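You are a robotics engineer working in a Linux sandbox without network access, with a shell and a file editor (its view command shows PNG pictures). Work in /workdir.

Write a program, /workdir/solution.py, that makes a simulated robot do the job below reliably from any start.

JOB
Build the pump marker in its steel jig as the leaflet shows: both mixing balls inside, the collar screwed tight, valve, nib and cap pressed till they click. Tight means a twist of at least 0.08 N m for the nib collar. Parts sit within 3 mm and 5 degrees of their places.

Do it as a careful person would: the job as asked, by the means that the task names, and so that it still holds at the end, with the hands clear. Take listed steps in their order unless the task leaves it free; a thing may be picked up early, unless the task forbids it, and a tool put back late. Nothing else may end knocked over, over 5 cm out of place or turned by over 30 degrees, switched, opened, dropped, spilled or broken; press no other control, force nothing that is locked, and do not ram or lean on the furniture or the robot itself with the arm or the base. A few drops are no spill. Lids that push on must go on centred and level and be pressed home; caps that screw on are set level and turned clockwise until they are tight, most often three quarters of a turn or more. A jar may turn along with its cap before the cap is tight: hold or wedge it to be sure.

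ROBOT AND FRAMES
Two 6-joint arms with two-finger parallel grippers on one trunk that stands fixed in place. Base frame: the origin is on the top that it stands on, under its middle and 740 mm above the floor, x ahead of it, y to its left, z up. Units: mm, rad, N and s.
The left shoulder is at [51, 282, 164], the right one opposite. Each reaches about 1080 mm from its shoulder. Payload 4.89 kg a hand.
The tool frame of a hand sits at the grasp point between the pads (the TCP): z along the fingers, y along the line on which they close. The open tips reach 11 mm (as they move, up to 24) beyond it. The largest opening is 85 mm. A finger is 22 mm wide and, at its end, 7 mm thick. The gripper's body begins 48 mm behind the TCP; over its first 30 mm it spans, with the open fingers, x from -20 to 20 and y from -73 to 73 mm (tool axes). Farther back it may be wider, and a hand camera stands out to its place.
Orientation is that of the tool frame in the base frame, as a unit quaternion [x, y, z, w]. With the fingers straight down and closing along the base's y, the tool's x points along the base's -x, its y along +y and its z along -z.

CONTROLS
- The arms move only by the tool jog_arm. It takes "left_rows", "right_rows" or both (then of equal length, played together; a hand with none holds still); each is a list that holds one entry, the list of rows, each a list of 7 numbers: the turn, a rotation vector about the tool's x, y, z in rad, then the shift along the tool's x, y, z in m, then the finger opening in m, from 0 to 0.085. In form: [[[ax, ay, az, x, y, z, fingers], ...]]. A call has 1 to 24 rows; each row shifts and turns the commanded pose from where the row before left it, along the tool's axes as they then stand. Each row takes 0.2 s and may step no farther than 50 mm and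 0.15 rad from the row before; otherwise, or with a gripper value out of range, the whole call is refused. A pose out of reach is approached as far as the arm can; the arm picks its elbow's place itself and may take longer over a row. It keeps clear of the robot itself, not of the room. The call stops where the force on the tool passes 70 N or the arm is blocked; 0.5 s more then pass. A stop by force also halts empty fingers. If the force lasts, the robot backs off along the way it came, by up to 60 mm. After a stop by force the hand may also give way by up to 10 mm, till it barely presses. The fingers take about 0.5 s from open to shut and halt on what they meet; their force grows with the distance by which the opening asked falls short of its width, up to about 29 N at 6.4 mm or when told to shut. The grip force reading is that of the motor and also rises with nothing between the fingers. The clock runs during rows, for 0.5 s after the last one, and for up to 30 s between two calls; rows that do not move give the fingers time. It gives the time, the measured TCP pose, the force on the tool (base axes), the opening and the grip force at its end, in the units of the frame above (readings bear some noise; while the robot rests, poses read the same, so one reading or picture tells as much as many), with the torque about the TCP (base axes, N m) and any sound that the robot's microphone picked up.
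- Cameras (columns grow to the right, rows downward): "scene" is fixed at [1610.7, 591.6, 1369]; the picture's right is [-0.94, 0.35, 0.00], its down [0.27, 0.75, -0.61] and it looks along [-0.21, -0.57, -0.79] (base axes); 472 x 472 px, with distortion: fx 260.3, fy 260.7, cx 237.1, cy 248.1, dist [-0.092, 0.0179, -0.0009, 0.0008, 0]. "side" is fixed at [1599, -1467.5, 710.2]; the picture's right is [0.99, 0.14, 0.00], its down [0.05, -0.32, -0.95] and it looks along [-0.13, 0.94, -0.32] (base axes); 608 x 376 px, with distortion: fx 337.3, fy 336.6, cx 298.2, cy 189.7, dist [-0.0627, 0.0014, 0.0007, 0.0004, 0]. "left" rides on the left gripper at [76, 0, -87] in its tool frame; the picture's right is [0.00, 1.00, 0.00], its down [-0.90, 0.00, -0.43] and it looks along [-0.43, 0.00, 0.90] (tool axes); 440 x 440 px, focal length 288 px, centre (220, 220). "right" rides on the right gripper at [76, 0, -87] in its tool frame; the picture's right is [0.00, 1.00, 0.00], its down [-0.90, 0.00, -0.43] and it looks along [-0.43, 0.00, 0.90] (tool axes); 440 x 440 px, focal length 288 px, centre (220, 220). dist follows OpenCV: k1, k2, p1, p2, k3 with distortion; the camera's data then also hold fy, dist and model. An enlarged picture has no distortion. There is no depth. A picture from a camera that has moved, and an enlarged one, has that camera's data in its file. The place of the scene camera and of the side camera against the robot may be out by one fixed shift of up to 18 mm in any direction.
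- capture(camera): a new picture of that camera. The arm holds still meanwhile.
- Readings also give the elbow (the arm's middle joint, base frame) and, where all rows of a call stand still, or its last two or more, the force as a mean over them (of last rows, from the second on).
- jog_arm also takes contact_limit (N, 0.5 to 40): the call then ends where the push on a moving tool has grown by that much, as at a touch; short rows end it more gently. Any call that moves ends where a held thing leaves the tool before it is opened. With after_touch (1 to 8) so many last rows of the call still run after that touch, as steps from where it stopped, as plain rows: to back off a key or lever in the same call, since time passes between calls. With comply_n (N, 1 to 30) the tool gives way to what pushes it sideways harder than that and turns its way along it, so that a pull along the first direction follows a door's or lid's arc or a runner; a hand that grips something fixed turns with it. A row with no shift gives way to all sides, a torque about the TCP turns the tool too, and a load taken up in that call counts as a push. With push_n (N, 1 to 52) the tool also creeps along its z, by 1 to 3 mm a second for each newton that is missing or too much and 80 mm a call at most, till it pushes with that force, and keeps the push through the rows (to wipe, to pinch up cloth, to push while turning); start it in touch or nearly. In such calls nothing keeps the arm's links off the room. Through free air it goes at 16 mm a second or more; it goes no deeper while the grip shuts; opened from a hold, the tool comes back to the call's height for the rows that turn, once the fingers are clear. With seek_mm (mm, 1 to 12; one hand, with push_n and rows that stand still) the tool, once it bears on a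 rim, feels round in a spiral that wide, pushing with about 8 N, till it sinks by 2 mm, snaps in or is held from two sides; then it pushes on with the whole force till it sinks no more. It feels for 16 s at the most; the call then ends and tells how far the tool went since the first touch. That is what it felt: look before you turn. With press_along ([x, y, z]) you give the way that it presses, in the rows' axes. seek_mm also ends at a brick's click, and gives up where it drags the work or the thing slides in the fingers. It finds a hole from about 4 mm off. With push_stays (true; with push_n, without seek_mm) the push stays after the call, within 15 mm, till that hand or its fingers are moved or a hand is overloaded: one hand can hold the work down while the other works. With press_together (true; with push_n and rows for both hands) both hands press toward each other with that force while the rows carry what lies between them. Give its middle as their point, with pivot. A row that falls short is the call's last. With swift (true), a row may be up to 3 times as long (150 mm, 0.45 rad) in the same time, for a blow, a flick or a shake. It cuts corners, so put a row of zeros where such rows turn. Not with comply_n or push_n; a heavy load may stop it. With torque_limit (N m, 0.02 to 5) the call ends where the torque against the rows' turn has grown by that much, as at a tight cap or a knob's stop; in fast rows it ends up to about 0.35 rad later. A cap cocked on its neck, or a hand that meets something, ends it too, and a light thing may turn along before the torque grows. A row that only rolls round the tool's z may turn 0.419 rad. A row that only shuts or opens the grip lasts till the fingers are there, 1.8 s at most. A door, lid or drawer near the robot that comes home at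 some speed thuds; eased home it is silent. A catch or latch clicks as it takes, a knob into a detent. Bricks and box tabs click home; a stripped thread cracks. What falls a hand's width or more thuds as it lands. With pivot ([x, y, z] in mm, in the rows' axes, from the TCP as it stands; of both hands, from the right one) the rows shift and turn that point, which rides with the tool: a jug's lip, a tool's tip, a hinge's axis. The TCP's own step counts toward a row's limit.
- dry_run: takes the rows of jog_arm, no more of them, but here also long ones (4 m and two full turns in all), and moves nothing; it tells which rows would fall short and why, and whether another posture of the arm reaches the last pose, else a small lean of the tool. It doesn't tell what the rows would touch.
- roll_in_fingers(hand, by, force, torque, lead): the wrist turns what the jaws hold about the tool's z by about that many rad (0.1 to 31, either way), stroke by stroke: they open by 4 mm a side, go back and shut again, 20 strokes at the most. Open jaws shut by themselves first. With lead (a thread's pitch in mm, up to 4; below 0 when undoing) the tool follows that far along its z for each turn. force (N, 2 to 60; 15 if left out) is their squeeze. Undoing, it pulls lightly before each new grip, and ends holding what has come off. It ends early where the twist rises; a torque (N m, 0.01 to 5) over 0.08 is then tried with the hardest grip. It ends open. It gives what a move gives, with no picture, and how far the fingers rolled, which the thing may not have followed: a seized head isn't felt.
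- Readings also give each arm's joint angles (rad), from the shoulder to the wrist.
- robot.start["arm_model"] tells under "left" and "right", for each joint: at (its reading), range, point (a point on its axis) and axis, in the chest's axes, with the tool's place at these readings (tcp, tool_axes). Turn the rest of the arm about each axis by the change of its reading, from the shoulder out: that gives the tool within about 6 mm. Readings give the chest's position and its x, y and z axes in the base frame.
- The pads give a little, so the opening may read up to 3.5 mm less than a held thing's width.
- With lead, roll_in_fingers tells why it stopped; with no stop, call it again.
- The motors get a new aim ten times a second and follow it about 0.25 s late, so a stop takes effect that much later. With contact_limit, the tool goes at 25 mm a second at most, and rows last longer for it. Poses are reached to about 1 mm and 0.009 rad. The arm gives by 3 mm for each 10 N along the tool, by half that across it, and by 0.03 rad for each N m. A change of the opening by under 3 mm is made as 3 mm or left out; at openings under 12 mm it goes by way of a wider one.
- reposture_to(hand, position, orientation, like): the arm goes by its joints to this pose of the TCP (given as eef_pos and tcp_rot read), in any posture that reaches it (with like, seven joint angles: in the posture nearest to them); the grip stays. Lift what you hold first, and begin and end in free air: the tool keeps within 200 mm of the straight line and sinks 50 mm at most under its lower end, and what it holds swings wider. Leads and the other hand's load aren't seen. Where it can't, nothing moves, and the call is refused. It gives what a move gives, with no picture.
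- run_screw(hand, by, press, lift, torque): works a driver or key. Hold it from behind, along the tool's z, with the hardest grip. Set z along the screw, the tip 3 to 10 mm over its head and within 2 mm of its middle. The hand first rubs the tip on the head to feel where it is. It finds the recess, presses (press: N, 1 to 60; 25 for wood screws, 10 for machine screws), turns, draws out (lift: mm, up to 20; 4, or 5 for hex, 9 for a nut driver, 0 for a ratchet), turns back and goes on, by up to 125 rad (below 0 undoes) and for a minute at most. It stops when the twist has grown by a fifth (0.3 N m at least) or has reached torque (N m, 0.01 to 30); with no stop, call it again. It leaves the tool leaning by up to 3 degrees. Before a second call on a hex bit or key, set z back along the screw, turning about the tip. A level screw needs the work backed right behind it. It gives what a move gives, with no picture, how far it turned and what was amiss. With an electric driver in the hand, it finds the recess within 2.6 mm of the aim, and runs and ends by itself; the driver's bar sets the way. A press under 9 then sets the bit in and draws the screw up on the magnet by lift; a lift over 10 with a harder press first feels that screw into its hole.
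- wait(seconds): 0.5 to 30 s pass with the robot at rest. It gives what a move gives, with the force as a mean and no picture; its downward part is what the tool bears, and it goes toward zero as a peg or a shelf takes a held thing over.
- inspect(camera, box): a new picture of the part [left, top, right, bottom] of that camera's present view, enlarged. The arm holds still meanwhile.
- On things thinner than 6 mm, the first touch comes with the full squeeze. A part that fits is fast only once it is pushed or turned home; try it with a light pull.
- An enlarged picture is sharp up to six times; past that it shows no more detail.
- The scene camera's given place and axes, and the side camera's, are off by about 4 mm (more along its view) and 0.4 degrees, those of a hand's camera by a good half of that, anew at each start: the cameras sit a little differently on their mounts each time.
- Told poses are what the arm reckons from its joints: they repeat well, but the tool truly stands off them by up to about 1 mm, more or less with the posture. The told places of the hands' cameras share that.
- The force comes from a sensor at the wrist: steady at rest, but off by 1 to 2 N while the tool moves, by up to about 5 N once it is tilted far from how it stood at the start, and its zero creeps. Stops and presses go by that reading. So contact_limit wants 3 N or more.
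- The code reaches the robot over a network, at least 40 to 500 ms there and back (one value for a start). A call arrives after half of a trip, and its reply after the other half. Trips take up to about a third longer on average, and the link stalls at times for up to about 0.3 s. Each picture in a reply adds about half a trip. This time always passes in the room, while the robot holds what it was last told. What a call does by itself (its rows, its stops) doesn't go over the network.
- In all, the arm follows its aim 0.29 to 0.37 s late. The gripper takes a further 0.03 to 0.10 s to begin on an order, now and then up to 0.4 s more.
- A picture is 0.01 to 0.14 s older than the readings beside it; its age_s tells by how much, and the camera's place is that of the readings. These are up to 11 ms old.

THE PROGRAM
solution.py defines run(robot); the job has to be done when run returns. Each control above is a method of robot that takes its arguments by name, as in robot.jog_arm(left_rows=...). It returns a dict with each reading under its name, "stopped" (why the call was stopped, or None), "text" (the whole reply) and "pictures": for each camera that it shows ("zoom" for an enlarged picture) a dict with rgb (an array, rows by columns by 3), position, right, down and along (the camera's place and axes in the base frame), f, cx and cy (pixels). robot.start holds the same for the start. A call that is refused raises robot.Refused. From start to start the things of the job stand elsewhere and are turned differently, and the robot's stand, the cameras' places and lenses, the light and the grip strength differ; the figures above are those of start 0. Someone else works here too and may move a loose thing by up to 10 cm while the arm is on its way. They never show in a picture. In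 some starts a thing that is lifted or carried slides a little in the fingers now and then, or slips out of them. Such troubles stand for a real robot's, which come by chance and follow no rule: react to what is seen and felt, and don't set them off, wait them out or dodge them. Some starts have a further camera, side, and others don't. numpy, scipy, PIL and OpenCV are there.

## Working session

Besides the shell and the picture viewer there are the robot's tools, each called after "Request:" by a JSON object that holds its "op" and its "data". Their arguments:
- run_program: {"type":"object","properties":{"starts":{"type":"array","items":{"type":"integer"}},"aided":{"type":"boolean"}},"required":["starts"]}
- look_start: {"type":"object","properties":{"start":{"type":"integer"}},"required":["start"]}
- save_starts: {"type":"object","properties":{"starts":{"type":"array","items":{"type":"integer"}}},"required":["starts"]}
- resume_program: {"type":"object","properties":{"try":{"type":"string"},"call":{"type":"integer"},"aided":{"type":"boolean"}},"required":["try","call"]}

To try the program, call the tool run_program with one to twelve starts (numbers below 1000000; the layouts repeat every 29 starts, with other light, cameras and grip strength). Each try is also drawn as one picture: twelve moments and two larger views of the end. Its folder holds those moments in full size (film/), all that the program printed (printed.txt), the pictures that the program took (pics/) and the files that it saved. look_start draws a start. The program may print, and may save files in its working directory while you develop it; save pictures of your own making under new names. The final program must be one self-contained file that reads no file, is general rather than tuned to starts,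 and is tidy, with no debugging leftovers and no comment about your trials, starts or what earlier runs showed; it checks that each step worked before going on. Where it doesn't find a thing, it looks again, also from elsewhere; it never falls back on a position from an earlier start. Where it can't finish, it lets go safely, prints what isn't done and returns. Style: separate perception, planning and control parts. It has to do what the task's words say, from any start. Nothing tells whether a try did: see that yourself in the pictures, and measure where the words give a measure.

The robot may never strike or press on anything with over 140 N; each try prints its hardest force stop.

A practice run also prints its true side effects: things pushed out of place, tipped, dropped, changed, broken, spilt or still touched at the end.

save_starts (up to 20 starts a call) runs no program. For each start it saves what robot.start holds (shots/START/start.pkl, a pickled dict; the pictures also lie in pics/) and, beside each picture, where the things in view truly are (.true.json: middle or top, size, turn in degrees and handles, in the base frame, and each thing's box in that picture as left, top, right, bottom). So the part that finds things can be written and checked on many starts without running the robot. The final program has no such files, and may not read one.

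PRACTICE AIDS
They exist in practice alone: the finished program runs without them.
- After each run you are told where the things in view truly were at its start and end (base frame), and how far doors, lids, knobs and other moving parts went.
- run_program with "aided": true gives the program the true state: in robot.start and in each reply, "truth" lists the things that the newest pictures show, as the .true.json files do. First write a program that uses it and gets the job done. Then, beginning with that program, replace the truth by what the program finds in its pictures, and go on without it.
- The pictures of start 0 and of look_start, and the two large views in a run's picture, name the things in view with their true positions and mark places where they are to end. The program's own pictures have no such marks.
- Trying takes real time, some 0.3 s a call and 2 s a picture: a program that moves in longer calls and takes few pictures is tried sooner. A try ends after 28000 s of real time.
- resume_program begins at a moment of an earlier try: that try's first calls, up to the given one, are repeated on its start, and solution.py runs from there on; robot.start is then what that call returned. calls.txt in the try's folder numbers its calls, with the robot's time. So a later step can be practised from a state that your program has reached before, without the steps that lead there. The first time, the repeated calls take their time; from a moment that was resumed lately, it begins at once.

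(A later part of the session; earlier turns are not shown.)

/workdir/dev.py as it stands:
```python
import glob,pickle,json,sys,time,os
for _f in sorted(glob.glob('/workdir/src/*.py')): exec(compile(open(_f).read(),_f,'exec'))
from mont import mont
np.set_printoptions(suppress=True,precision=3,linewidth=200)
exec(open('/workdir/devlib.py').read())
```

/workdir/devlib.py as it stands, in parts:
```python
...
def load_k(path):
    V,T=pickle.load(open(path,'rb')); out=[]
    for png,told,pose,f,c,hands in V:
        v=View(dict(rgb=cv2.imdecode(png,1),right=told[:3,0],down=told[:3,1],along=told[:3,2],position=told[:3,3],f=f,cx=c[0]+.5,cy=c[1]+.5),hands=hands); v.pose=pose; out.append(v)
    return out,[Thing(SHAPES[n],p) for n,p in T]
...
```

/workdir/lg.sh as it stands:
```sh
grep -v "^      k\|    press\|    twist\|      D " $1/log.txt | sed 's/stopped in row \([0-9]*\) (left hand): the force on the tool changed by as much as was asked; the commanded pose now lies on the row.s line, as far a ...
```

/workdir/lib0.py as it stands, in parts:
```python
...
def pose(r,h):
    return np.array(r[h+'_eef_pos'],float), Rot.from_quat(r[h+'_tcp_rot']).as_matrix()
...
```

```bash
cd /workdir; for s in 0 1 2; do echo == $s; bash lg.sh runs/035_start$s 190 | sed -n '/STEP collar/,$p' | grep -v "track\|others" | head -48; done
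```

```text
== 0
STEP collar screwed tight 371.5 420
 close collar 3 [386.95, 111.49, 23.18] -> [386.23, 111.94, 23.19] [0.98, 0.11, -0.17] 0.55 0.38
  take collar [387.19, 112.05, 34.44] [-0.81, -0.09, -0.58] [-0.57, -0.07, 0.82] 31.7 49.7
  watch [0.04, 0.04, 0.46] 0.06 0.46
     fit collar [-0.56, -0.21, -0.5] [-0.41, -1.03, 0.4] off [0.18, -0.27, -0.08] [-0.08, 0.17, -0.13] [0.34, 0.52, 0.5, 0.47, 0.52, 0.55] 67
     fit collar [0.16, 0.13, -0.21] [-0.1, -0.25, 0.11] off [-0.1, 0.01, 0.2] [-0.09, 0.15, -0.08] [0.28, 0.09, 0.51, 0.47, 0.54, 0.55] -32
   line [-0.8, 0.57] 155.72 [-0.62, 0.65] [([481.0, -120.0, 178.0], 1, 'est', [480.7, -120.2, 178.2])]
     fit collar [-0.17, -0.14, 0.5] [-0.29, 0.36, 0.29] off [0.74, -0.66, -0.33] [-0.16, 0.25, 0.18] [0.44, 0.5, 0.45, 0.44, 0.35, 0.77] 125
     fit collar [0.58, 0.07, -0.68] [-0.01, 0.11, 0.01] off [-0.29, 0.36, 0.35] [-0.01, 0.4, 0.22] [0.17, 0.15, 0.42, 0.44, 0.0, 0.7] -64
   line [-1.1, 0.27] 120.7 [-0.06, -0.24] [([481.0, -121.0, 143.0], 1, 'est', [481.4, -121.6, 143.2])]
     fit collar [0.12, -0.15, -0.24] [-0.3, 0.08, 0.31] off [0.06, -0.01, -0.42] [-0.16, 0.25, 0.18] [0.45, 0.5, 0.41, 0.43, 0.35, 0.76] 127
     fit collar [0.49, 0.02, -0.61] [-0.05, 0.59, 0.05] off [-0.58, 0.6, -0.02] [-0.06, 0.39, 0.16] [0.18, 0.15, 0.41, 0.4, 0.0, 0.74] -60
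   line [-1.12, 0.24] 120.69 [-0.05, -0.25] [([481.0, -121.0, 144.0], 1, 'est', [481.4, -121.6, 143.2])]
     fit collar [0.37, -0.15, -0.63] [-0.34, 0.11, 0.34] off [-0.21, 0.24, -0.37] [-0.17, 0.23, 0.19] [0.44, 0.5, 0.42, 0.43, 0.38, 0.73] 126
     fit collar [1.18, 0.02, -1.31] [-0.25, -1.28, 0.3] off [-0.84, 0.85, -0.02] [-0.15, 0.27, 0.13] [0.35, 0.07, 0.41, 0.43, 0.42, 0.5] -43
   line [-0.11, -0.03] 121.66 [-0.01, -0.27] [([482.0, -121.0, 144.0], 1, 'est', [482.3, -121.6, 144.2])]
    ! touch [] [473.6, -112.9, 123.5] [0.5, -1.4, -0.5] 31.2
   down True [-0.12, -0.11, 103.68] [0.5, -1.4, -0.5] [([482.0, -121.0, 127.0], 1, 'est', [482.2, -121.5, 126.2])]
   pushed 100.41 [0.4, -0.6, -0.1]
     fit collar [-0.03, 0.65, -1.12] [0.18, 0.28, 0.0] off [-0.27, 0.84, -0.2] [-0.07, 0.04, 0.04] [0.57, 0.53, 0.55, 0.45, 0.0, 0.0] 267
     fit collar [-0.2, 0.35, -1.11] [-1.37, -0.4, -0.01] off [-0.23, 0.89, 0.16] [0.07, 0.19, 0.17] [0.21, 0.19, 0.53, 0.38, 0.0, 0.0] -42
  top collar [-0.05, -0.18, 97.48] [0.31, -0.1] 0.55 [([483.0, -121.0, 120.0], 0, 'est', [482.2, -120.9, 120.0])]
   rolled 6.0 False [482.9, -121.3, 142.5] [-1.0, 0.6, -1.0] [-0.07, -0.13, -0.02]
   rolled 6.0 False [483.5, -121.2, 139.9] [-0.8, 0.9, -0.7] [-0.12, -0.1, -0.01]
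    ! the twist at the wrist rose to the torque asked for [] [483.4, -121.2, 139.9] [0.0, 0.6, -0.7] 34.5
   rolled 0.35 True [483.4, -121.2, 139.9] [0.0, 0.6, -0.7] [-0.09, 0.01, -0.02]
     fit collar [0.06, 0.03, 0.04] [0.1, 0.2, 0.0] off [-0.04, 0.16, -0.59] [-0.02, 0.21, 0.2] [0.55, 0.53, 0.6, 0.52, 0.0, 0.0] 257
     fit collar [-0.07, 0.04, -1.01] [-0.05, 0.42, 0.01] off [-0.09, 0.26, -0.01] [-0.12, -0.37, -0.41] [0.18, 0.17, 0.51, 0.26, 0.0, 0.85] -61
  top collar [0.0, -0.1, 91.54] [0.22, -0.04] 0.54 [([483.0, -121.0, 114.0], 0, 'est', [482.1, -120.6, 114.0])]
STEP nib pressed in 535.4 631
 close nib 3 [511.46, 145.88, 17.85] -> [510.55, 147.52, 16.18] [-0.35, 0.94, -0.01] 0.61 0.1
  take nib [506.35, 158.9, 34.94] [0.0, -0.01, -1.0] [-0.35, 0.94, -0.01] 16 34
  watch [-0.07, -0.34, -0.87] 0.14 0.49
     fit nib [0.14, 0.02, -1.27] [-0.01, 1.6, -0.03] off [0.66, 0.71, -0.53] [-0.23, 0.06, -0.03] [0.37, 0.42, 0.0, 0.36, 0.0, 0.0, 0.73, 0.49] 16
     fit nib [-2.0, 0.64, -2.62] [-0.22, 1.18, -0.71] off [0.87, 0.71, -0.36] [-0.14, 0.04, -0.11] [0.23, 0.43, 0.0, 0.38, 0.0, 0.0, 0.73, 0.48] 8
   line [-0.58, 0.66] 176.37 [1.44, 0.71] [([482.0, -120.0, 192.0], 1, 'est', [482.5, -118.9, 192.4])]
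     fit nib [-0.84, -0.07, 0.56] [0.02, -0.17, 0.49] off [0.02, -0.68, -0.12] [-0.4, -0.08, -0.17] [0.47, 0.56, 0.0, 0.15, 0.0, 0.0, 0.58, 0.5] 31
     fit nib [-0.5, -0.04, -1.14] [0.01, 3.24, -0.07] off [0.09, -0.57, 0.04] [-0.41, -0.11, -0.13] [0.17, 0.5, 0.0, 0.19, 0.0, 0.0, 0.56, 0.49] 8
   line [-0.44, 0.73] 141.98 [0.09, 0.1] [([482.0, -121.0, 158.0], 1, 'est', [482.3, -119.7, 158.0])]
    ! touch [] [499.4, -110.4, 150.3] [2.0, -0.8, 0.3] 13.5
   down True [0.8, 0.66, 122.04] [2.0, -0.8, 0.3] [([483.0, -120.0, 138.0], 1, 'est', [483.6, -119.7, 138.0])]
     fit nib [0.65, 0.25, -1.86] [1.14, -0.73, 0.42] off [0.47, -1.31, 0.11] [0.12, -0.2, -0.0] [0.44, 0.45, 0.19, 0.24, 0.0, 0.0, 0.24, 0.24] 18
     fit nib [-0.75, -0.12, -0.45] [-1.99, -4.85, -0.84] off [-0.16, -1.14, -0.01] [-0.69, -0.0, 0.12] [0.27, 0.3, 0.33, 0.32, 0.0, 0.0, 0.25, 0.19] 5
     fit nib [-0.45, -1.13, -0.09] [-0.15, 0.02, 0.1] off [0.25, -1.34, -0.06] [-0.06, -0.16, 0.01] [0.16, 0.11, 0.27, 0.31, 0.0, 0.0, 0.28, 0.23] -22
TROUBLE the stack is no longer where it was [('jig', [483.0, -121.0, 15.0], 0), ('barrel', [483.0, -121.0, 56.0], 0), ('ball', [478.0, -120.0, 16.0], 53), ('ball', [488.0, -123.0, 22.0], 86)
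  watch [-1.62, -1.23, 0.29] 0.14 0.1
 survey 9 [('board', [454.0, 142.0, 0.0], 0.94), ('leaflet', [291.0, -55.0, 0.0], 0.91), ('jig', [483.0, -120.0, 15.0], 0.0), ('barrel', [483.0, -120.0, 56.0], 0.54), ('valve', [483.0, -120.
 survey 15 [('board', [454.0, 142.0, 0.0], 0.94), ('leaflet', [294.0, -51.0, 0.0], 0.93), ('jig', [483.0, -120.0, 15.0], 0.0), ('barrel', [483.0, -120.0, 56.0], 0.54), ('valve', [483.0, -120
== 1
STEP collar screwed tight 337.6 384
 close collar 3 [386.38, 218.45, 23.08] -> [386.69, 218.18, 23.3] [0.6, -0.78, -0.17] 0.51 0.32
  take collar [385.85, 219.25, 38.59] [-0.39, 0.5, -0.77] [0.47, -0.61, -0.64] 31.7 49.7
  watch [0.13, 0.09, -0.09] 0.09 0.48
     fit collar [0.61, -0.2, 0.36] [-0.34, 0.64, -0.61] off [-0.17, -0.2, -0.72] [0.02, 0.07, -0.02] [0.39, 0.48, 0.51, 0.54, 0.55, 0.53] 141
     fit collar [-4.45, -0.11, 3.5] [-0.32, -3.16, -0.5] off [-0.04, -0.09, -0.04] [0.04, 0.13, -0.03] [0.33, 0.25, 0.5, 0.53, 0.5, 0.53] 32
   line [-0.76, -0.11] 155.09 [0.81, 0.57] [([446.0, 65.0, 178.0], 1, 'est', [445.5, 64.6, 177.6])]
     fit collar [-0.19, -0.28, 0.13] [-0.44, 0.09, -0.77] off [0.01, -0.02, -0.69] [0.07, 0.07, 0.13] [0.4, 0.45, 0.45, 0.57, 0.36, 0.6] 136
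     fit collar [-4.1, -0.22, 2.2] [-0.48, -5.85, -0.74] off [0.06, 0.05, -0.45] [0.08, 0.03, 0.18] [0.39, 0.43, 0.45, 0.57, 0.32, 0.59] 121
   line [-0.02, 0.05] 120.55 [-0.12, 0.18] [([446.0, 65.0, 144.0], 1, 'est', [445.9, 64.5, 143.0])]
    ! touch [] [457.7, 72.7, 115.9] [-2.3, 0.3, 0.7] 31.6
   down True [0.29, -0.63, 97.62] [-2.3, 0.3, 0.7] [([446.0, 64.0, 120.0], 1, 'est', [446.2, 63.7, 120.1])]
     fit collar [-0.53, 0.62, -0.08] [-0.04, 0.04, 0.0] off [-0.54, 0.54, -0.03] [0.49, -0.25, -0.06] [0.57, 0.52, 0.55, 0.53, 0.0, 0.0] 268
     fit collar [-0.39, 0.51, 0.12] [0.05, 0.0, -0.0] off [-0.55, 0.57, -0.18] [0.52, -0.2, -0.11] [0.17, 0.17, 0.52, 0.47, 0.34, 0.11] -66
  top collar [-0.09, -0.02, 97.55] [0.03, 0.04] 0.55 [([446.0, 65.0, 120.0], 0, 'est', [445.3, 65.0, 120.0])]
   rolled 6.0 False [445.8, 65.0, 141.8] [-0.2, -0.2, -0.2] [0.03, -0.03, 0.0]
   rolled 6.0 False [446.9, 65.7, 139.4] [-0.1, -0.1, -0.2] [0.02, -0.01, -0.01]
    ! the twist at the wrist rose to the torque asked for [] [446.8, 65.5, 139.2] [-0.2, 0.0, -0.2] 34.8
   rolled 0.35 True [446.8, 65.5, 139.2] [-0.2, 0.0, -0.2] [0.0, -0.03, -0.01]
     fit collar [0.45, -0.23, 0.14] [-0.05, -0.02, -0.0] off [0.49, -0.23, 0.06] [0.28, -0.13, 0.07] [0.58, 0.54, 0.6, 0.47, 0.0, 0.0] 274
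     fit collar [0.46, -0.32, -0.78] [0.39, -0.09, -0.0] off [0.49, -0.25, 0.03] [0.26, -0.19, -0.25] [0.17, 0.15, 0.46, 0.41, 0.0, 0.67] -74
  top collar [-0.0, 0.05, 91.64] [-0.03, 0.05] 0.56 [([446.0, 65.0, 114.0], 0, 'est', [445.9, 64.8, 114.1])]
STEP nib pressed in 480.9 561
 close nib 3 [542.38, 330.82, 9.23] -> [542.34, 331.88, 7.66] [-0.23, 0.97, -0.0] 0.72 0.16
  take nib [539.54, 343.61, 26.94] [0.0, -0.0, -1.0] [-0.23, 0.97, -0.0] 16 34
  watch [-0.23, -0.09, 0.02] 0.12 0.43
     fit nib [-1.5, 0.14, 1.85] [-0.02, -0.26, -0.03] off [-0.24, -0.39, 0.1] [-0.25, 0.25, 0.3] [0.41, 0.08, 0.0, 0.0, 0.0, 0.0, 0.5, 0.0] 4
     fit nib [-0.79, -0.03, -0.26] [0.01, 2.6, 0.04] off [-0.2, -0.43, 0.16] [0.2, 0.48, 0.66] [0.43, 0.06, 0.0, 0.0, 0.0, 0.0, 0.48, 0.0] 6
TROUBLE the stack is no longer where it was [('jig', [446.0, 65.0, 15.0], 0), ('barrel', [446.0, 65.0, 56.0], 0), ('ball', [446.0, 60.0, 16.0], 64), ('ball', [446.0, 70.0, 22.0], 117), ('val
  lay [442.37, 399.57, 26.4] [-0.0, 0.0, -1.0]
    ! stopped in row 14 (left hand): the held thing left the tool; the commanded pose is now the measured one ['heard: thud'] [431.5, 269.6, 219.5] [-3.5, -7.0, -1.3] 0.0
  watch [-0.03, 0.33, 0.93] 0.23 0.36
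     fit nib [-2.12, 2.26, -1.62] [0.09, -0.06, -0.07] off [-0.73, 0.45, 0.3] [0.04, 0.13, -0.03] [0.43, 0.04, 0.54, 0.46, 0.0, 0.0, 0.5, 0.47] -1
     fit nib [-0.06, 1.3, -0.16] [0.61, -0.09, -0.15] off [-0.75, 0.43, 0.41] [-0.01, 0.12, -0.03] [0.46, 0.34, 0.55, 0.45, 0.0, 0.0, 0.49, 0.47] 9
     fit nib [-0.8, 1.26, -0.43] [-1.37, -0.14, -0.49] off [-0.73, 0.42, 0.25] [0.01, 0.13, -0.04] [0.35, 0.06, 0.55, 0.46, 0.0, 0.0, 0.49, 0.46] -3
  top nib [0.64, 0.46, 109.72] [0.29, 0.13] 0.4 [([447.0, 257.0, 16.0], 90, 'est', [445.9, 65.7, 125.7])]
TROUBLE the fingertips did not meet the nib [('jig', [446.0, 65.0, 15.0], 0), ('barrel', [446.0, 65.0, 56.0], 0), ('ball', [446.0, 60.0, 16.0], 64), ('ball', [446.0, 70.0, 22.0], 117), ('val
  watch [0.78, 0.89, 1.66] 0.3 0.14
 survey 9 [('board', [439.0, 235.0, 0.0], 0.87), ('leaflet', [316.0, 80.0, 0.0], 0.9), ('jig', [445.0, 65.0, 15.0], 0.0), ('barrel', [445.0, 65.0, 56.0], 0.53), ('valve', [445.0, 65.0, 104.0
 survey 15 [('board', [439.0, 235.0, 0.0], 0.87), ('leaflet', [315.0, 79.0, 0.0], 0.91), ('jig', [445.0, 65.0, 15.0], 0.0), ('barrel', [445.0, 65.0, 56.0], 0.53), ('valve', [445.0, 65.0, 104
 survey 23 [('board', [439.0, 235.0, 0.0], 0.87), ('leaflet', [315.0, 79.0, 0.0], 0.91), ('jig', [445.0, 65.0, 15.0], 0.0), ('barrel', [445.0, 65.0, 56.0], 0.53), ('valve', [445.0, 65.0, 104
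TROUBLE the jig is not to be seen [('jig', [446.0, 65.0, 15.0], 0), ('barrel', [446.0, 65.0, 56.0], 0), ('ball', [446.0, 60.0, 16.0], 64), ('ball', [446.0, 70.0, 22.0], 117), ('valve', [446.
  watch [-1.09, 0.66, 0.82] 2.3 0.13
 survey 9 [('board', [439.0, 235.0, 0.0], 0.88), ('leaflet', [316.0, 80.0, 0.0], 0.9), ('jig', [445.0, 65.0, 15.0], 0.0), ('barrel', [445.0, 65.0, 56.0], 0.53), ('valve', [445.0, 65.0, 104.0
 survey 15 [('board', [439.0, 235.0, 0.0], 0.87), ('leaflet', [316.0, 79.0, 0.0], 0.91), ('jig', [445.0, 65.0, 15.0], 0.0), ('barrel', [445.0, 65.0, 56.0], 0.53), ('valve', [445.0, 65.0, 104
 survey 23 [('board', [439.0, 234.0, 0.0], 0.87), ('leaflet', [316.0, 79.0, 0.0], 0.91), ('jig', [445.0, 65.0, 15.0], 0.0), ('barrel', [445.0, 65.0, 56.0], 0.53), ('valve', [445.0, 65.0, 104
TROUBLE the jig is not to be seen [('jig', [446.0, 65.0, 15.0], 0), ('barrel', [446.0, 65.0, 56.0], 0), ('ball', [446.0, 60.0, 16.0], 64), ('ball', [446.0, 70.0, 22.0], 117), ('valve', [446.
  watch [-1.22, 0.68, 0.97] 2.44 0.14
== 2
STEP collar screwed tight 408.1 461
    lag 2.47 0.01 [-0.6, 0.0, -0.9]
 close collar 3 [489.0, 155.61, 23.1] -> [489.74, 155.45, 23.16] [-0.91, -0.39, -0.17] 0.64 0.49
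  take collar [473.22, 148.38, 39.28] [0.38, 0.16, -0.91] [-0.84, -0.36, -0.42] 22.7 40.7
  watch [0.23, 0.11, 0.1] 0.14 0.5
     fit collar [-0.6, 0.34, 0.99] [-0.23, -0.16, -0.6] off [0.68, -0.21, -0.58] [0.04, 0.2, -0.03] [0.46, 0.56, 0.65, 0.58, 0.6, 0.57] 115
     fit collar [-4.27, 0.37, 5.0] [-0.17, -2.24, -0.57] off [0.76, -0.19, -0.42] [0.05, 0.21, -0.03] [0.44, 0.56, 0.65, 0.58, 0.61, 0.56] 110
   line [-1.19, 1.58] 153.6 [-0.03, -0.21] [([396.0, -115.0, 177.0], 1, 'est', [395.6, -114.3, 176.1])]
     fit collar [-0.36, 0.01, 0.79] [-0.13, -0.02, -0.46] off [-0.1, -0.16, -0.71] [0.01, 0.18, 0.16] [0.46, 0.53, 0.51, 0.56, 0.52, 0.73] 147
     fit collar [0.35, -0.05, -0.79] [-0.09, -7.35, -0.22] off [0.24, -0.08, 0.12] [-0.01, 0.23, 0.15] [0.31, 0.25, 0.5, 0.55, 0.41, 0.68] 16
   line [-0.23, 1.2] 120.64 [-0.06, -0.24] [([397.0, -115.0, 144.0], 1, 'est', [396.4, -114.8, 143.1])]
     fit collar [-0.0, 0.29, 0.91] [-0.18, 0.13, -0.44] off [-0.17, 0.22, -0.78] [0.01, 0.18, 0.19] [0.48, 0.54, 0.52, 0.57, 0.53, 0.7] 155
     fit collar [-0.26, 0.29, 1.59] [-0.13, 8.95, -0.45] off [-0.18, 0.22, -0.81] [0.01, 0.18, 0.19] [0.48, 0.54, 0.52, 0.57, 0.53, 0.71] 155
   line [-0.25, 0.07] 120.61 [-0.01, -0.21] [([397.0, -116.0, 144.0], 1, 'est', [396.2, -115.7, 143.1])]
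    ! touch [] [414.8, -112.9, 145.1] [-1.7, -0.1, -0.4] 22.4
   down True [-0.27, 0.5, 106.73] [-1.7, -0.1, -0.4] [([396.0, -115.0, 130.0], 1, 'est', [396.2, -115.3, 129.2])]
   pushed 106.62 [-1.9, -0.1, -1.6]
    ! touch [] [415.0, -112.5, 144.9] [-2.0, 0.0, -0.8] 22.4
   down again 106.62 [-2.0, 0.0, -0.8]
  watch [0.01, -0.04, -0.58] 0.0 0.51
     fit collar [-0.44, 0.32, 1.01] [-0.21, 0.12, -0.51] off [0.04, -0.05, -0.82] [0.03, 0.13, -0.13] [0.45, 0.54, 0.62, 0.59, 0.62, 0.57] 109
     fit collar [1.25, 0.31, -1.04] [-0.24, 0.66, -0.52] off [-0.0, -0.05, -0.9] [0.03, 0.14, -0.14] [0.47, 0.54, 0.62, 0.59, 0.62, 0.57] 111
   line [-0.72, -0.05] 154.33 [0.01, 0.14] [([396.0, -116.0, 177.0], 0, 'est', [395.8, -115.7, 176.8])]
     fit collar [-0.16, 0.09, 0.6] [-0.1, -0.04, -0.31] off [0.1, -0.21, -0.89] [0.01, 0.19, 0.04] [0.5, 0.51, 0.53, 0.57, 0.52, 0.72] 150
     fit collar [-0.96, 0.1, 1.66] [-0.07, 8.67, -0.32] off [0.1, -0.21, -0.89] [0.01, 0.19, 0.04] [0.5, 0.51, 0.53, 0.57, 0.52, 0.72] 148
   line [-0.84, 0.07] 121.07 [-0.06, 0.14] [([396.0, -116.0, 144.0], 0, 'est', [395.8, -115.8, 143.6])]
    ! touch [] [415.7, -113.6, 142.5] [-2.1, 0.0, -1.8] 22.4
   down True [0.42, -0.16, 104.04] [-2.1, 0.0, -1.8] [([396.0, -116.0, 127.0], 0, 'est', [397.0, -116.0, 126.5])]
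   pushed 100.74 [-1.3, 0.5, -1.7]
     fit collar [-0.51, 0.06, -0.63] [-0.11, -0.03, 0.0] off [-0.44, 0.04, 0.19] [0.03, 0.06, 0.07] [0.61, 0.57, 0.59, 0.51, 0.0, 0.0] 303
     fit collar [0.66, -1.02, -4.84] [0.86, 1.18, 0.01] off [-0.54, 0.08, 0.52] [0.02, 0.06, 0.1] [0.63, 0.57, 0.59, 0.52, 0.0, 0.0] 312
  top collar [-0.05, -0.08, 97.97] [-0.04, 0.11] 0.59 [([397.0, -116.0, 120.0], 0, 'est', [396.1, -115.9, 120.5])]
   rolled 6.0 False [396.8, -116.0, 142.7] [-0.1, -0.2, 0.7] [0.02, -0.04, -0.01]
   rolled 6.0 False [398.3, -115.5, 139.9] [-0.4, -0.2, 0.4] [0.02, -0.07, -0.01]
    ! the twist at the wrist rose to the torque asked for [] [398.1, -115.8, 139.5] [-0.1, 0.4, 0.1] 34.6
   rolled 0.31 True [398.1, -115.8, 139.5] [-0.1, 0.4, 0.1] [-0.06, -0.01, -0.02]
     fit collar [-0.29, 0.46, 0.7] [-0.13, -0.03, 0.0] off [-0.27, 0.34, 0.07] [-0.05, 0.11, 0.21] [0.65, 0.55, 0.7, 0.64, 0.0, 0.0] 311
     fit collar [-0.09, 0.0, 0.26] [-0.76, 0.8, -0.05] off [-0.27, 0.27, -0.12] [-0.07, 0.26, 0.49] [0.22, 0.11, 0.56, 0.4, 0.0, 0.45] -74
  top collar [-0.05, 0.02, 92.2] [-0.05, 0.13] 0.6 [([397.0, -116.0, 114.0], 0, 'est', [395.8, -115.5, 114.7])]
STEP nib pressed in 586.9 674
 close nib 3 [504.97, 61.3, 16.31] -> [505.31, 61.59, 15.81] [-0.61, -0.79, -0.0] 0.83 0.32
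  take nib [497.97, 52.06, 34.94] [0.0, 0.0, -1.0] [-0.61, -0.79, -0.0] 16 34
  watch [0.01, -0.11, 0.77] 0.09 0.45
     fit nib [-0.05, 0.06, -0.23] [-0.01, 2.84, 0.04] off [0.29, -0.01, -1.04] [0.09, 0.33, -0.31] [0.34, 0.77, 0.0, 0.49, 0.0, 0.0, 0.79, 0.54] 32
     fit nib [-0.21, 0.01, 0.58] [0.02, -2.47, 0.17] off [0.41, 0.03, -0.86] [0.07, 0.42, -0.22] [0.37, 0.68, 0.0, 0.48, 0.0, 0.0, 0.8, 0.53] 28
     fit nib [-2.4, 0.04, -1.17] [-0.0, 0.35, -0.18] off [1.04, 0.16, -0.0] [0.05, 0.18, 0.05] [0.23, 0.11, 0.0, 0.52, 0.0, 0.0, 0.77, 0.54] -15
   line [-1.64, -0.28] 176.91 [2.72, 0.1] [([396.0, -116.0, 193.0], 1, 'est', [395.3, -115.8, 192.9])]
     fit nib [-0.51, 0.29, 1.19] [-0.08, -1.5, -0.82] off [0.4, -0.39, -0.85] [0.22, 0.1, -0.04] [0.49, 0.69, 0.0, 0.0, 0.0, 0.0, 0.61, 0.43] 43
```

```bash
cd /workdir && ls runs/035_start0/k*nib* runs/035_start1/k*nib* runs/035_start2/k*nib*; python3 mont.py v/a.png 2 880 $(ls runs/035_start0/k*measure_nib*.jpg | head -3) $(ls runs/035_start1/k*measure_nib*.jpg | head -2) $(ls runs/035_start2/k*measure_nib*.jpg | head -3); cat mont.py
```

```text
runs/035_start0/k048_close_nib.jpg
runs/035_start0/k049_track_nib.jpg
runs/035_start0/k050_track_nib.jpg
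runs/035_start0/k051_track_nib.jpg
runs/035_start0/k052_measure_nib.jpg
runs/035_start0/k053_measure_nib.jpg
runs/035_start0/k054_measure_nib.jpg
runs/035_start1/k045_close_nib.jpg
runs/035_start1/k046_track_nib.jpg
runs/035_start1/k047_track_nib.jpg
runs/035_start1/k048_track_nib.jpg
runs/035_start1/k049_measure_nib.jpg
runs/035_start1/k050_measure_nib.jpg
runs/035_start2/k049_close_nib.jpg
runs/035_start2/k050_track_nib.jpg
runs/035_start2/k051_track_nib.jpg
runs/035_start2/k052_track_nib.jpg
runs/035_start2/k053_measure_nib.jpg
runs/035_start2/k054_measure_nib.jpg
runs/035_start2/k055_measure_nib.jpg
runs/035_start2/k056_measure_nib.jpg
runs/035_start2/k057_close_nib.jpg
runs/035_start2/k058_track_nib.jpg
runs/035_start2/k059_track_nib.jpg
runs/035_start2/k060_track_nib.jpg
runs/035_start2/k061_close_nib.jpg
runs/035_start2/k062_track_nib.jpg
runs/035_start2/k063_track_nib.jpg
runs/035_start2/k064_track_nib.jpg
runs/035_start2/k065_close_nib.jpg
runs/035_start2/k066_track_nib.jpg
runs/035_start2/k067_track_nib.jpg
runs/035_start2/k068_track_nib.jpg
import sys,numpy as np
from PIL import Image, ImageDraw
def mont(files,out,cols=3,size=440,label=True):
    ims=[]
    for f in files:
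        im=Image.open(f).convert('RGB') if isinstance(f,str) else Image.fromarray(f)
        s=size/max(im.size); im=im.resize((int(im.size[0]*s),int(im.size[1]*s)),Image.LANCZOS)
        c=Image.new('RGB',(size,size)); c.paste(im,(0,0))
        if label and isinstance(f,str): ImageDraw.Draw(c).text((3,3),'/'.join(f.split('/')[-3:]).replace('pics/',''),fill=(255,255,0))
        ims.append(np.array(c))
    while len(ims)%cols: ims.append(np.zeros_like(ims[0]))
    Image.fromarray(np.vstack([np.hstack(ims[k:k+cols]) for k in range(0,len(ims),cols)])).save(out)
if __name__=='__main__':
    mont(sys.argv[4:],sys.argv[1],int(sys.argv[2]),int(sys.argv[3]))
```

View /workdir/v/a.png

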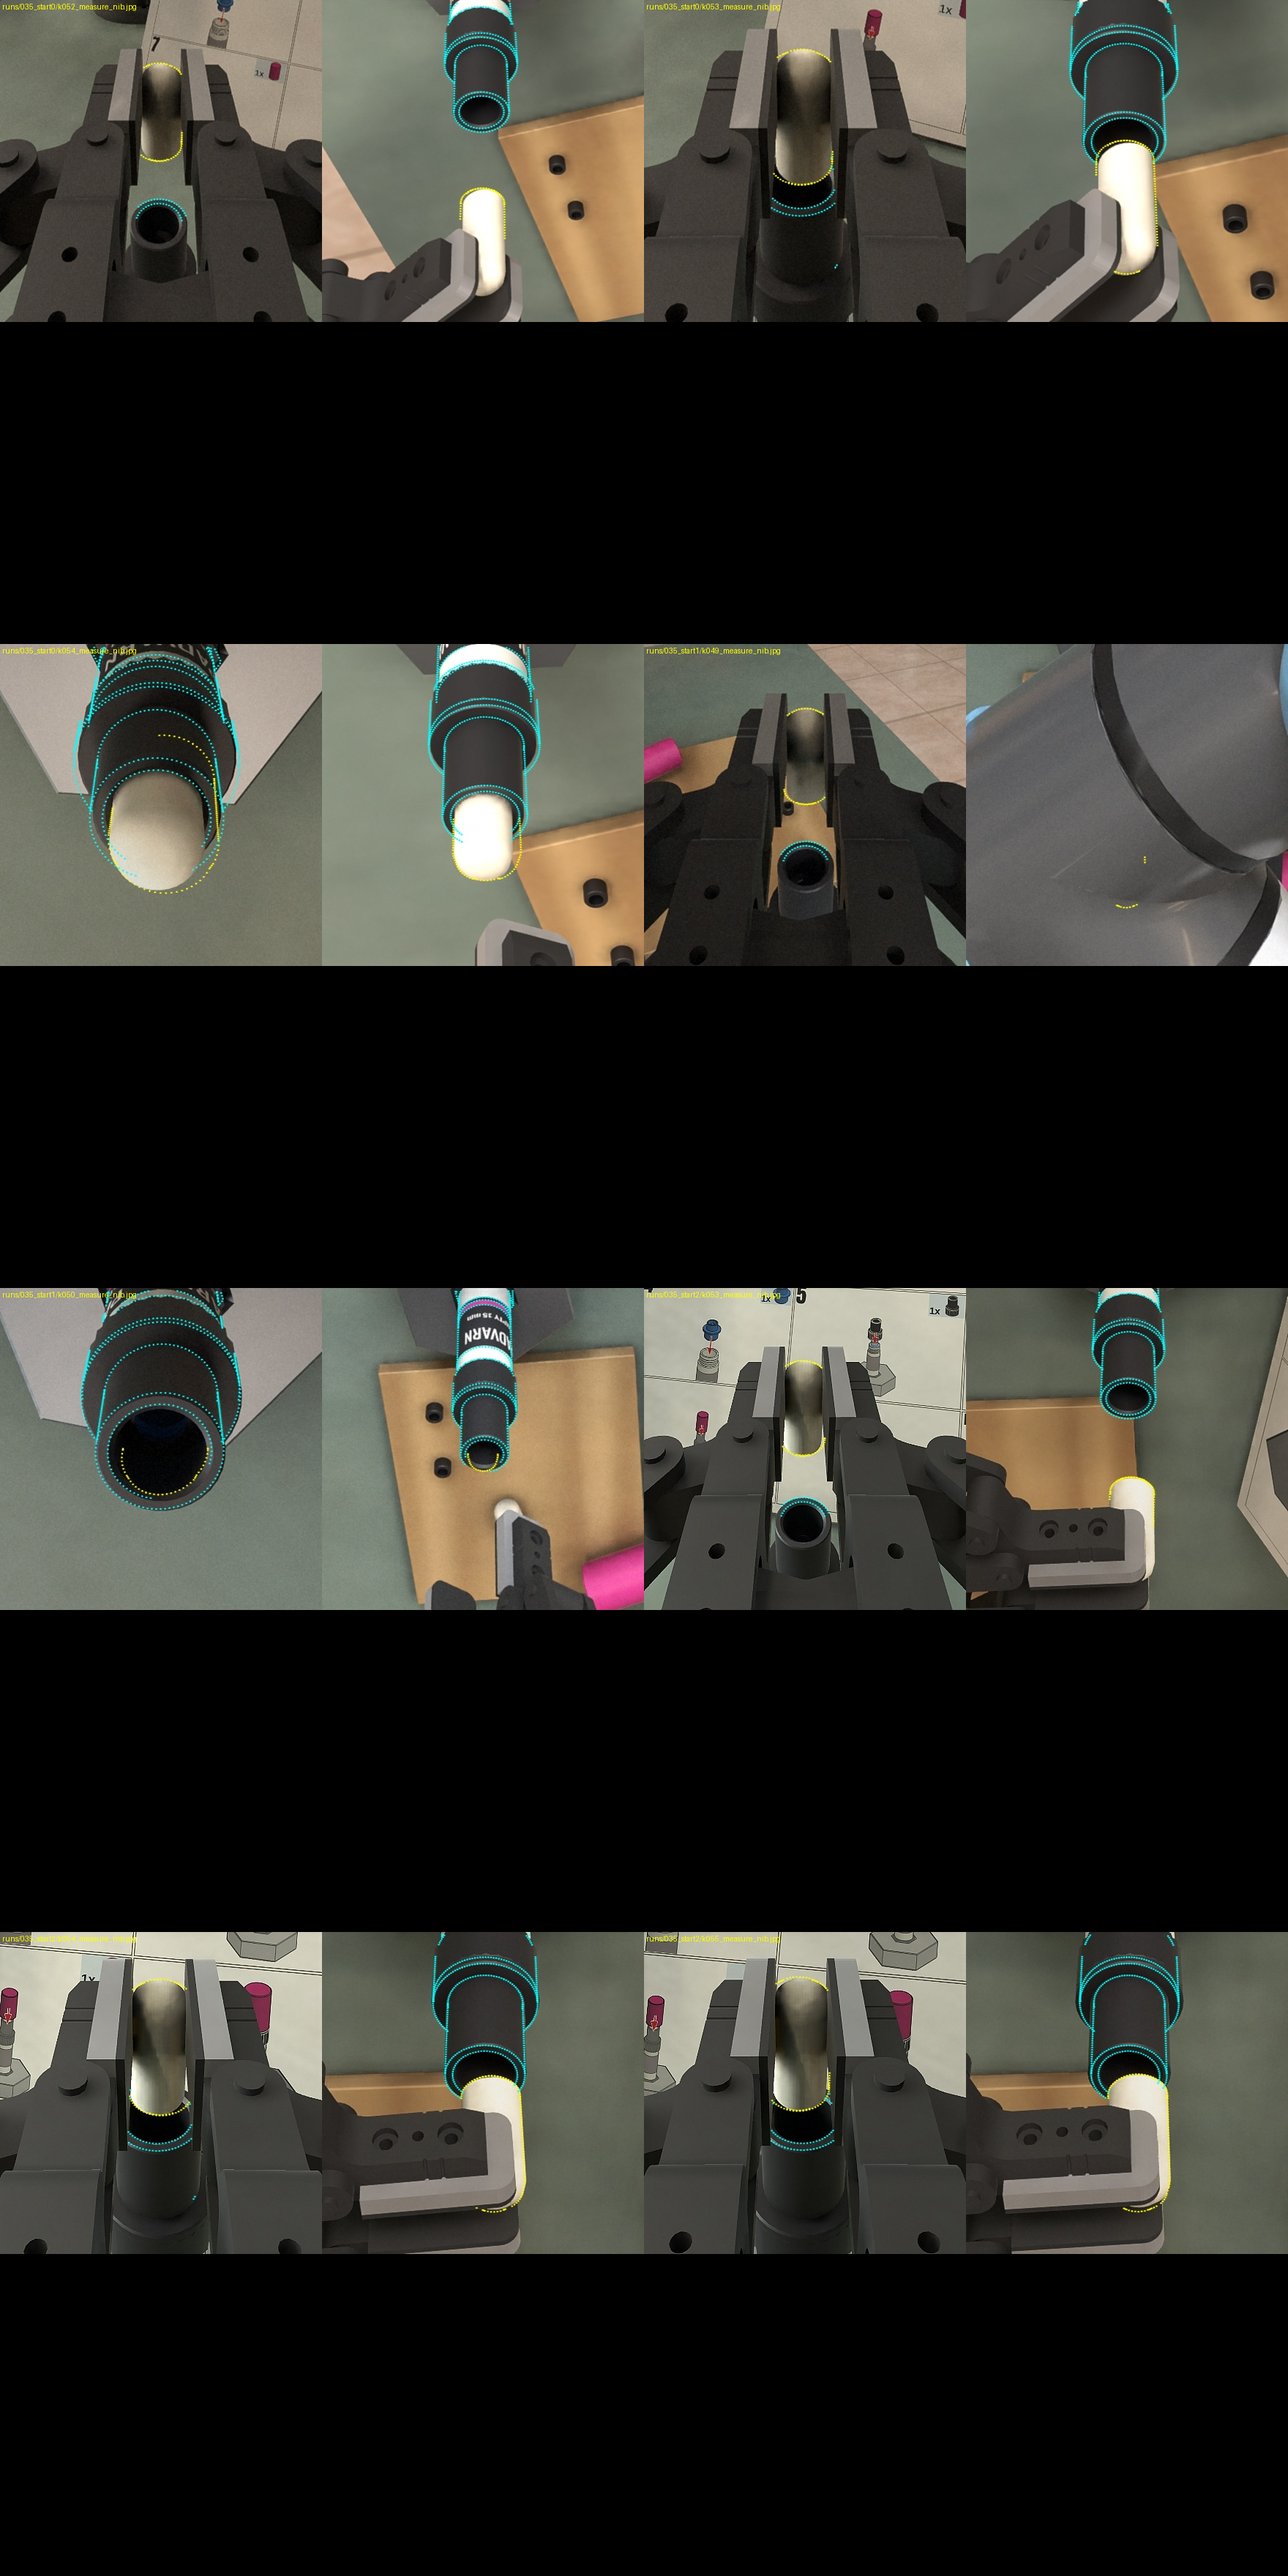

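```bash
cd /workdir && cat > t.py <<'EOF'
exec(open('dev.py').read())
for k in (40,52,53,54):
    V,T=load_k('runs/035_start0/k%03d.pkl'%k); print(k,[np.linalg.det(t.pose[:3,:3]).round(4) for t in T])
EOF
python3 t.py; bash lg.sh runs/035_start2 190 | sed -n '/STEP nib/,$p' | grep -v "others\|survey" | sed -n '8,50p'; echo; bash lg.sh runs/035_start3 190 | sed -n '/STEP nib/,$p' | grep -v "others\|survey" | head -60
```

```text
40 [np.float64(1.0)]
52 [np.float64(1.0), np.float64(1.0109), np.float64(1.0109), np.float64(1.0109)]
53 [np.float64(1.0), np.float64(1.0332), np.float64(1.0332), np.float64(1.0332)]
54 [np.float64(1.3412), np.float64(1.1028), np.float64(1.1028), np.float64(1.1028)]
     fit nib [-0.05, 0.06, -0.23] [-0.01, 2.84, 0.04] off [0.29, -0.01, -1.04] [0.09, 0.33, -0.31] [0.34, 0.77, 0.0, 0.49, 0.0, 0.0, 0.79, 0.54] 32
     fit nib [-0.21, 0.01, 0.58] [0.02, -2.47, 0.17] off [0.41, 0.03, -0.86] [0.07, 0.42, -0.22] [0.37, 0.68, 0.0, 0.48, 0.0, 0.0, 0.8, 0.53] 28
     fit nib [-2.4, 0.04, -1.17] [-0.0, 0.35, -0.18] off [1.04, 0.16, -0.0] [0.05, 0.18, 0.05] [0.23, 0.11, 0.0, 0.52, 0.0, 0.0, 0.77, 0.54] -15
   line [-1.64, -0.28] 176.91 [2.72, 0.1] [([396.0, -116.0, 193.0], 1, 'est', [395.3, -115.8, 192.9])]
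     fit nib [-0.51, 0.29, 1.19] [-0.08, -1.5, -0.82] off [0.4, -0.39, -0.85] [0.22, 0.1, -0.04] [0.49, 0.69, 0.0, 0.0, 0.0, 0.0, 0.61, 0.43] 43
     fit nib [-1.66, 0.31, 2.11] [-0.06, -1.02, -0.81] off [0.43, -0.39, -0.82] [0.22, 0.09, -0.03] [0.49, 0.7, 0.0, 0.0, 0.0, 0.0, 0.61, 0.43] 43
   line [-1.52, 0.15] 141.44 [-1.44, -0.03] [([395.0, -116.0, 158.0], 2, 'est', [394.7, -115.8, 157.4])]
     fit nib [0.27, -0.16, 0.09] [0.03, 0.12, 0.0] off [0.56, 0.16, -0.64] [0.13, 0.18, -0.02] [0.48, 0.72, 0.0, 0.0, 0.0, 0.0, 0.43, 0.24] 47
     fit nib [-0.93, -0.19, 1.76] [0.01, -0.54, 0.01] off [0.46, 0.35, -0.67] [0.44, 0.22, 0.02] [0.47, 0.72, 0.0, 0.0, 0.0, 0.0, 0.43, 0.29] 47
   line [-2.4, -0.66] 142.81 [0.13, -0.06] [([395.0, -117.0, 159.0], 1, 'est', [394.8, -116.5, 158.8])]
     fit nib [-0.66, -0.02, 0.83] [0.0, 0.45, 0.05] off [0.59, 0.68, -1.12] [-0.57, 0.03, 0.1] [0.43, 0.68, 0.0, 0.0, 0.0, 0.0, 0.29, 0.22] 41
     fit nib [-0.65, 0.17, -1.63] [0.02, 4.67, -0.36] off [1.37, 1.25, -0.29] [-0.46, 0.16, 0.23] [0.55, 0.24, 0.0, 0.0, 0.0, 0.0, 0.43, 0.21] 12
   line [-5.83, -1.65] 141.8 [0.47, 0.03] [([392.0, -117.0, 158.0], 1, 'est', [392.1, -116.8, 157.8])]
TROUBLE the nib sits badly in the fingers [('jig', [397.0, -116.0, 15.0], 0), ('barrel', [397.0, -116.0, 56.0], 0), ('ball', [397.0, -111.0, 16.0], 55), ('ball', [397.0, -121.0, 22.0], 137),
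  lay [478.77, 321.62, 26.25] [0.03, 0.0, -1.0]
    ! touch [] [478.0, 322.3, 27.1] [0.0, 0.8, 1.6] 13.6
 close nib 3 [490.23, 322.25, 8.82] -> [489.71, 322.55, 8.18] [-1.0, 0.01, 0.0] 0.72 0.19
  take nib [471.51, 322.69, 28.13] [0.26, -0.0, -0.97] [-0.97, 0.01, -0.26] 16 34
   track [0.19, 0.11, 0.0] 0.89 0.72
   track [-0.03, -0.07, 0.0] 0.89 0.72
   track [0.37, 0.01, 0.0] 0.84 0.72
  watch [12.57, -0.49, -1.23] 0.14 0.03
TROUBLE the jig is not to be seen [('jig', [397.0, -116.0, 15.0], 0), ('barrel', [397.0, -116.0, 56.0], 0), ('ball', [397.0, -111.0, 16.0], 55), ('ball', [397.0, -121.0, 22.0], 137), ('valve
  lay [472.47, 321.85, 27.99] [0.26, 0.0, -0.97]
    ! touch [] [472.1, 322.0, 28.2] [-0.2, 0.1, 0.4] 13.3
 close nib 3 [490.79, 321.86, 8.13] -> [490.49, 322.19, 8.1] [-1.0, 0.0, 0.0] 0.75 0.2
  take nib [472.31, 322.25, 28.15] [0.26, -0.0, -0.97] [-0.97, 0.0, -0.26] 16 34
   track [0.5, -0.16, 0.0] 0.9 0.75
   track [-0.24, -0.11, 0.0] 0.88 0.75
   track [0.27, 0.09, 0.0] 0.85 0.75
  watch [-0.48, 0.2, -0.06] 0.0 0.02
TROUBLE the jig is not to be seen [('jig', [397.0, -116.0, 15.0], 0), ('barrel', [397.0, -116.0, 56.0], 0), ('ball', [397.0, -111.0, 16.0], 55), ('ball', [397.0, -121.0, 22.0], 137), ('valve
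  lay [472.65, 321.73, 28.26] [0.26, 0.0, -0.97]
    ! touch [] [472.4, 322.2, 28.5] [-0.2, -0.1, 0.4] 13.3
 close nib 3 [490.93, 322.06, 8.1] -> [490.55, 322.45, 7.65] [-1.0, 0.0, 0.0] 0.8 0.25
  take nib [472.35, 322.51, 28.13] [0.26, -0.0, -0.97] [-0.97, 0.0, -0.26] 16 34
   track [0.39, -0.15, 0.0] 0.9 0.8
   track [0.41, 0.24, 0.0] 0.89 0.8
   track [-0.24, -0.2, 0.0] 0.83 0.8
  watch [1.35, -0.47, 0.24] 0.0 0.01
TROUBLE the jig is not to be seen [('jig', [397.0, -116.0, 15.0], 0), ('barrel', [397.0, -116.0, 56.0], 0), ('ball', [397.0, -111.0, 16.0], 55), ('ball', [397.0, -121.0, 22.0], 137), ('valve
  lay [473.09, 321.7, 28.78] [0.26, 0.0, -0.97]
    ! touch [] [473.5, 322.0, 29.1] [-0.1, -0.7, 0.3] 13.3

STEP nib pressed in 464.2 537
 close nib 3 [393.85, 345.48, 13.72] -> [393.81, 348.78, 10.7] [-0.28, 0.9, -0.34] 0.79 0.17
  take nib [389.21, 363.72, 27.87] [0.1, -0.33, -0.94] [-0.28, 0.9, -0.34] 16 34
   track [-0.52, 1.57, 0.0] 0.67 0.79
   track [-0.55, 0.98, 0.0] 0.53 0.79
   track [0.53, -1.19, 0.0] 0.54 0.79
  watch [-0.23, 0.0, 0.16] 0.07 0.5
     fit nib [-0.59, 0.09, 1.77] [-0.03, 2.0, -0.11] off [-0.23, -0.96, -0.17] [0.08, -0.08, 0.12] [0.39, 0.7, 0.0, 0.47, 0.0, 0.0, 0.43, 0.48] 32
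     fit nib [1.51, 0.39, -1.6] [0.03, -1.14, 0.15] off [0.0, -0.85, -0.06] [0.11, -0.05, 0.02] [0.33, 0.0, 0.0, 0.46, 0.0, 0.0, 0.45, 0.5] 4
   line [-2.6, 0.26] 176.03 [2.08, 0.46] [([476.0, 3.0, 191.0], 1, 'est', [473.9, 3.1, 192.0])]
     fit nib [-0.98, 0.13, 1.3] [-0.05, -0.43, -0.26] off [-0.85, -0.17, 0.23] [0.23, 0.08, 0.01] [0.53, 0.62, 0.0, 0.49, 0.0, 0.0, 0.38, 0.46] 39
     fit nib [-3.03, -0.04, -0.18] [0.02, 3.01, -0.03] off [-0.82, 0.46, 0.74] [0.18, 0.12, 0.11] [0.19, 0.49, 0.0, 0.57, 0.0, 0.0, 0.48, 0.42] 9
   line [-0.62, -0.1] 141.48 [-0.38, -0.04] [([476.0, 3.0, 157.0], 2, 'est', [474.4, 2.4, 157.5])]
    ! touch [] [497.0, 6.6, 150.4] [1.2, -2.6, 5.8] 13.6
   down True [0.4, 0.14, 122.72] [1.2, -2.6, 5.8] [([477.0, 3.0, 138.0], 1, 'est', [475.6, 2.7, 138.7])]
     fit nib [1.31, 0.24, -0.59] [0.39, -0.18, -0.0] off [1.07, 1.33, 0.2] [0.12, -0.01, 0.12] [0.88, 0.86, 0.48, 0.51, 0.0, 0.0, 0.53, 0.45] 63
     fit nib [0.15, -0.96, -3.48] [3.23, 0.99, -0.03] off [1.0, 1.37, 0.46] [0.13, -0.0, 0.17] [0.88, 0.82, 0.47, 0.52, 0.0, 0.0, 0.52, 0.45] 61
  top nib [-0.26, -0.18, 122.12] [0.12, -0.42] 0.87 [([477.0, 4.0, 138.0], 0, 'est', [475.9, 3.6, 138.1])]
    ! touch [] [476.0, 3.2, 178.7] [-0.1, -0.5, 2.1] 0.0
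    ! None ['heard: snap'] [476.2, 2.7, 177.4] [-0.7, 0.4, 14.7] 0.0
  pressed 121.64 120.8 heard: snap 17.7
STEP cap pressed on 549.1 624
    lag 2.05 0.01 [-0.3, -0.8, 0.7]
 close cap 3 [511.14, 400.98, 15.95] -> [511.06, 401.7, 15.16] [0.56, -0.83, 0.01] 0.67 0.12
  take cap [515.26, 395.44, 28.74] [-0.28, 0.41, -0.87] [0.48, -0.72, -0.49] 30.8 48.8
   track [0.11, -0.3, 0.0] 0.66 0.67
   track [-0.15, 0.22, 0.0] 0.68 0.67
   track [0.05, 0.01, 0.0] 0.62 0.67
  watch [-0.11, -0.35, -1.26] 0.33 0.46
     fit cap [-0.02, 0.1, 0.67] [-0.0, 0.05, -0.02] off [-0.73, -0.03, -0.67] [0.22, -0.09, 0.14] [0.6, 0.91, 0.6, 0.0, 0.0, 0.0, 0.51, 0.49, 0.0, 0.82] 124
     fit cap [-0.73, 0.06, 1.85] [-0.04, 0.09, -0.01] off [-0.7, -0.0, -0.12] [0.21, -0.06, 0.17] [0.33, 0.09, 0.59, 0.0, 0.0, 0.0, 0.45, 0.48, 0.04, 0.83] 7
   line [-1.48, 0.86] 191.81 [0.05, -0.14] [([476.0, 5.0, 216.0], 0, 'est', [474.0, 4.6, 215.8])]
     fit cap [-0.61, 0.14, 1.02] [-0.07, -0.32, -0.15] off [-0.06, -0.08, -0.18] [0.2, -0.4, -0.15] [0.61, 0.72, 0.47, 0.0, 0.0, 0.0, 0.48, 0.45, 0.0, 0.72] 142
     fit cap [-3.37, 0.14, 1.18] [-0.09, -9.09, -0.14] off [-0.06, -0.06, -0.15] [0.2, -0.41, -0.14] [0.59, 0.71, 0.47, 0.0, 0.0, 0.0, 0.48, 0.45, 0.0, 0.72] 138
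   line [-1.07, 0.01] 157.54 [-0.17, -0.12] [([476.0, 4.0, 181.0], 0, 'est', [474.2, 3.7, 181.5])]
     fit cap [-0.48, 0.15, 0.84] [-0.07, -0.13, -0.13] off [-0.7, -0.14, -0.02] [0.64, -0.52, -0.24] [0.59, 0.71, 0.43, 0.18, 0.0, 0.0, 0.4, 0.29, 0.0, 0.42] 136
     fit cap [0.48, 0.15, 3.63] [-0.04, 6.38, -0.15] off [-0.68, -0.15, 0.02] [0.64, -0.53, -0.25] [0.59, 0.72, 0.43, 0.18, 0.0, 0.0, 0.39, 0.29, 0.0, 0.42] 138
   line [0.4, 0.46] 157.21 [-0.15, -0.13] [([477.0, 4.0, 181.0], 0, 'est', [475.0, 4.0, 181.2])]
    ! touch [] [490.6, 6.4, 169.0] [0.7, -1.9, 3.6] 30.7
   down True [3.21, 0.37, 137.04] [0.7, -1.9, 3.6] [([479.0, 5.0, 160.0], 0, 'est', [478.0, 4.0, 161.0])]
   pushed 136.94 [0.7, -2.1, 3.7]
    ! touch [] [490.6, 6.5, 169.0] [0.8, -1.9, 3.8] 30.7
   down again 137.04 [0.8, -1.9, 3.8]
  watch [-2.51, 0.27, 1.35] 0.61 0.07
TROUBLE the jig is not to be seen [('jig', [477.0, 4.0, 15.0], 0), ('barrel', [477.0, 4.0, 56.0], 0), ('ball', [479.0, 9.0, 22.0], 160), ('valve', [477.0, 4.0, 104.0], 0), ('collar', [477.0,
  lay [464.04, 393.12, 28.24] [0.35, 0.35, -0.87]
    ! touch [] [464.1, 393.4, 28.0] [0.8, -0.3, 1.3] 30.7
 close cap 3 [469.81, 399.01, 15.15] -> [465.68, 400.64, 15.87] [0.78, 0.62, -0.03] 0.1 0.02
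 close cap 3 [460.16, 406.54, 15.42] -> [460.36, 406.81, 15.19] [-0.7, -0.72, 0.0] 0.63 0.1
  take cap [455.07, 401.37, 28.6] [0.35, 0.36, -0.87] [-0.6, -0.62, -0.5] 30.8 48.8
   track [0.14, 0.08, 0.0] 0.7 0.63
   track [0.08, 0.4, 0.0] 0.68 0.63
   track [-0.69, -0.54, 0.0] 0.53 0.63
  watch [1.86, -3.7, 1.22] 1.44 0.06
TROUBLE the jig is not to be seen [('jig', [477.0, 4.0, 15.0], 0), ('barrel', [477.0, 4.0, 56.0], 0), ('ball', [479.0, 9.0, 22.0], 160), ('valve', [477.0, 4.0, 104.0], 0), ('collar', [477.0,
  lay [549.27, 49.25, 27.82] [-0.35, 0.35, -0.87]
    ! touch [] [548.9, 49.1, 28.3] [0.8, -0.5, 1.4] 30.1
 close cap 3 [544.29, 53.72, 15.88] -> [542.79, 53.68, 15.71] [0.71, -0.71, 0.01] 0.66 0.09
  take cap [552.31, 44.1, 29.86] [-0.35, 0.35, -0.87] [-0.61, 0.62, 0.49] 30.8 48.8
   track [-0.36, 0.44, 0.0] 0.69 0.66
```

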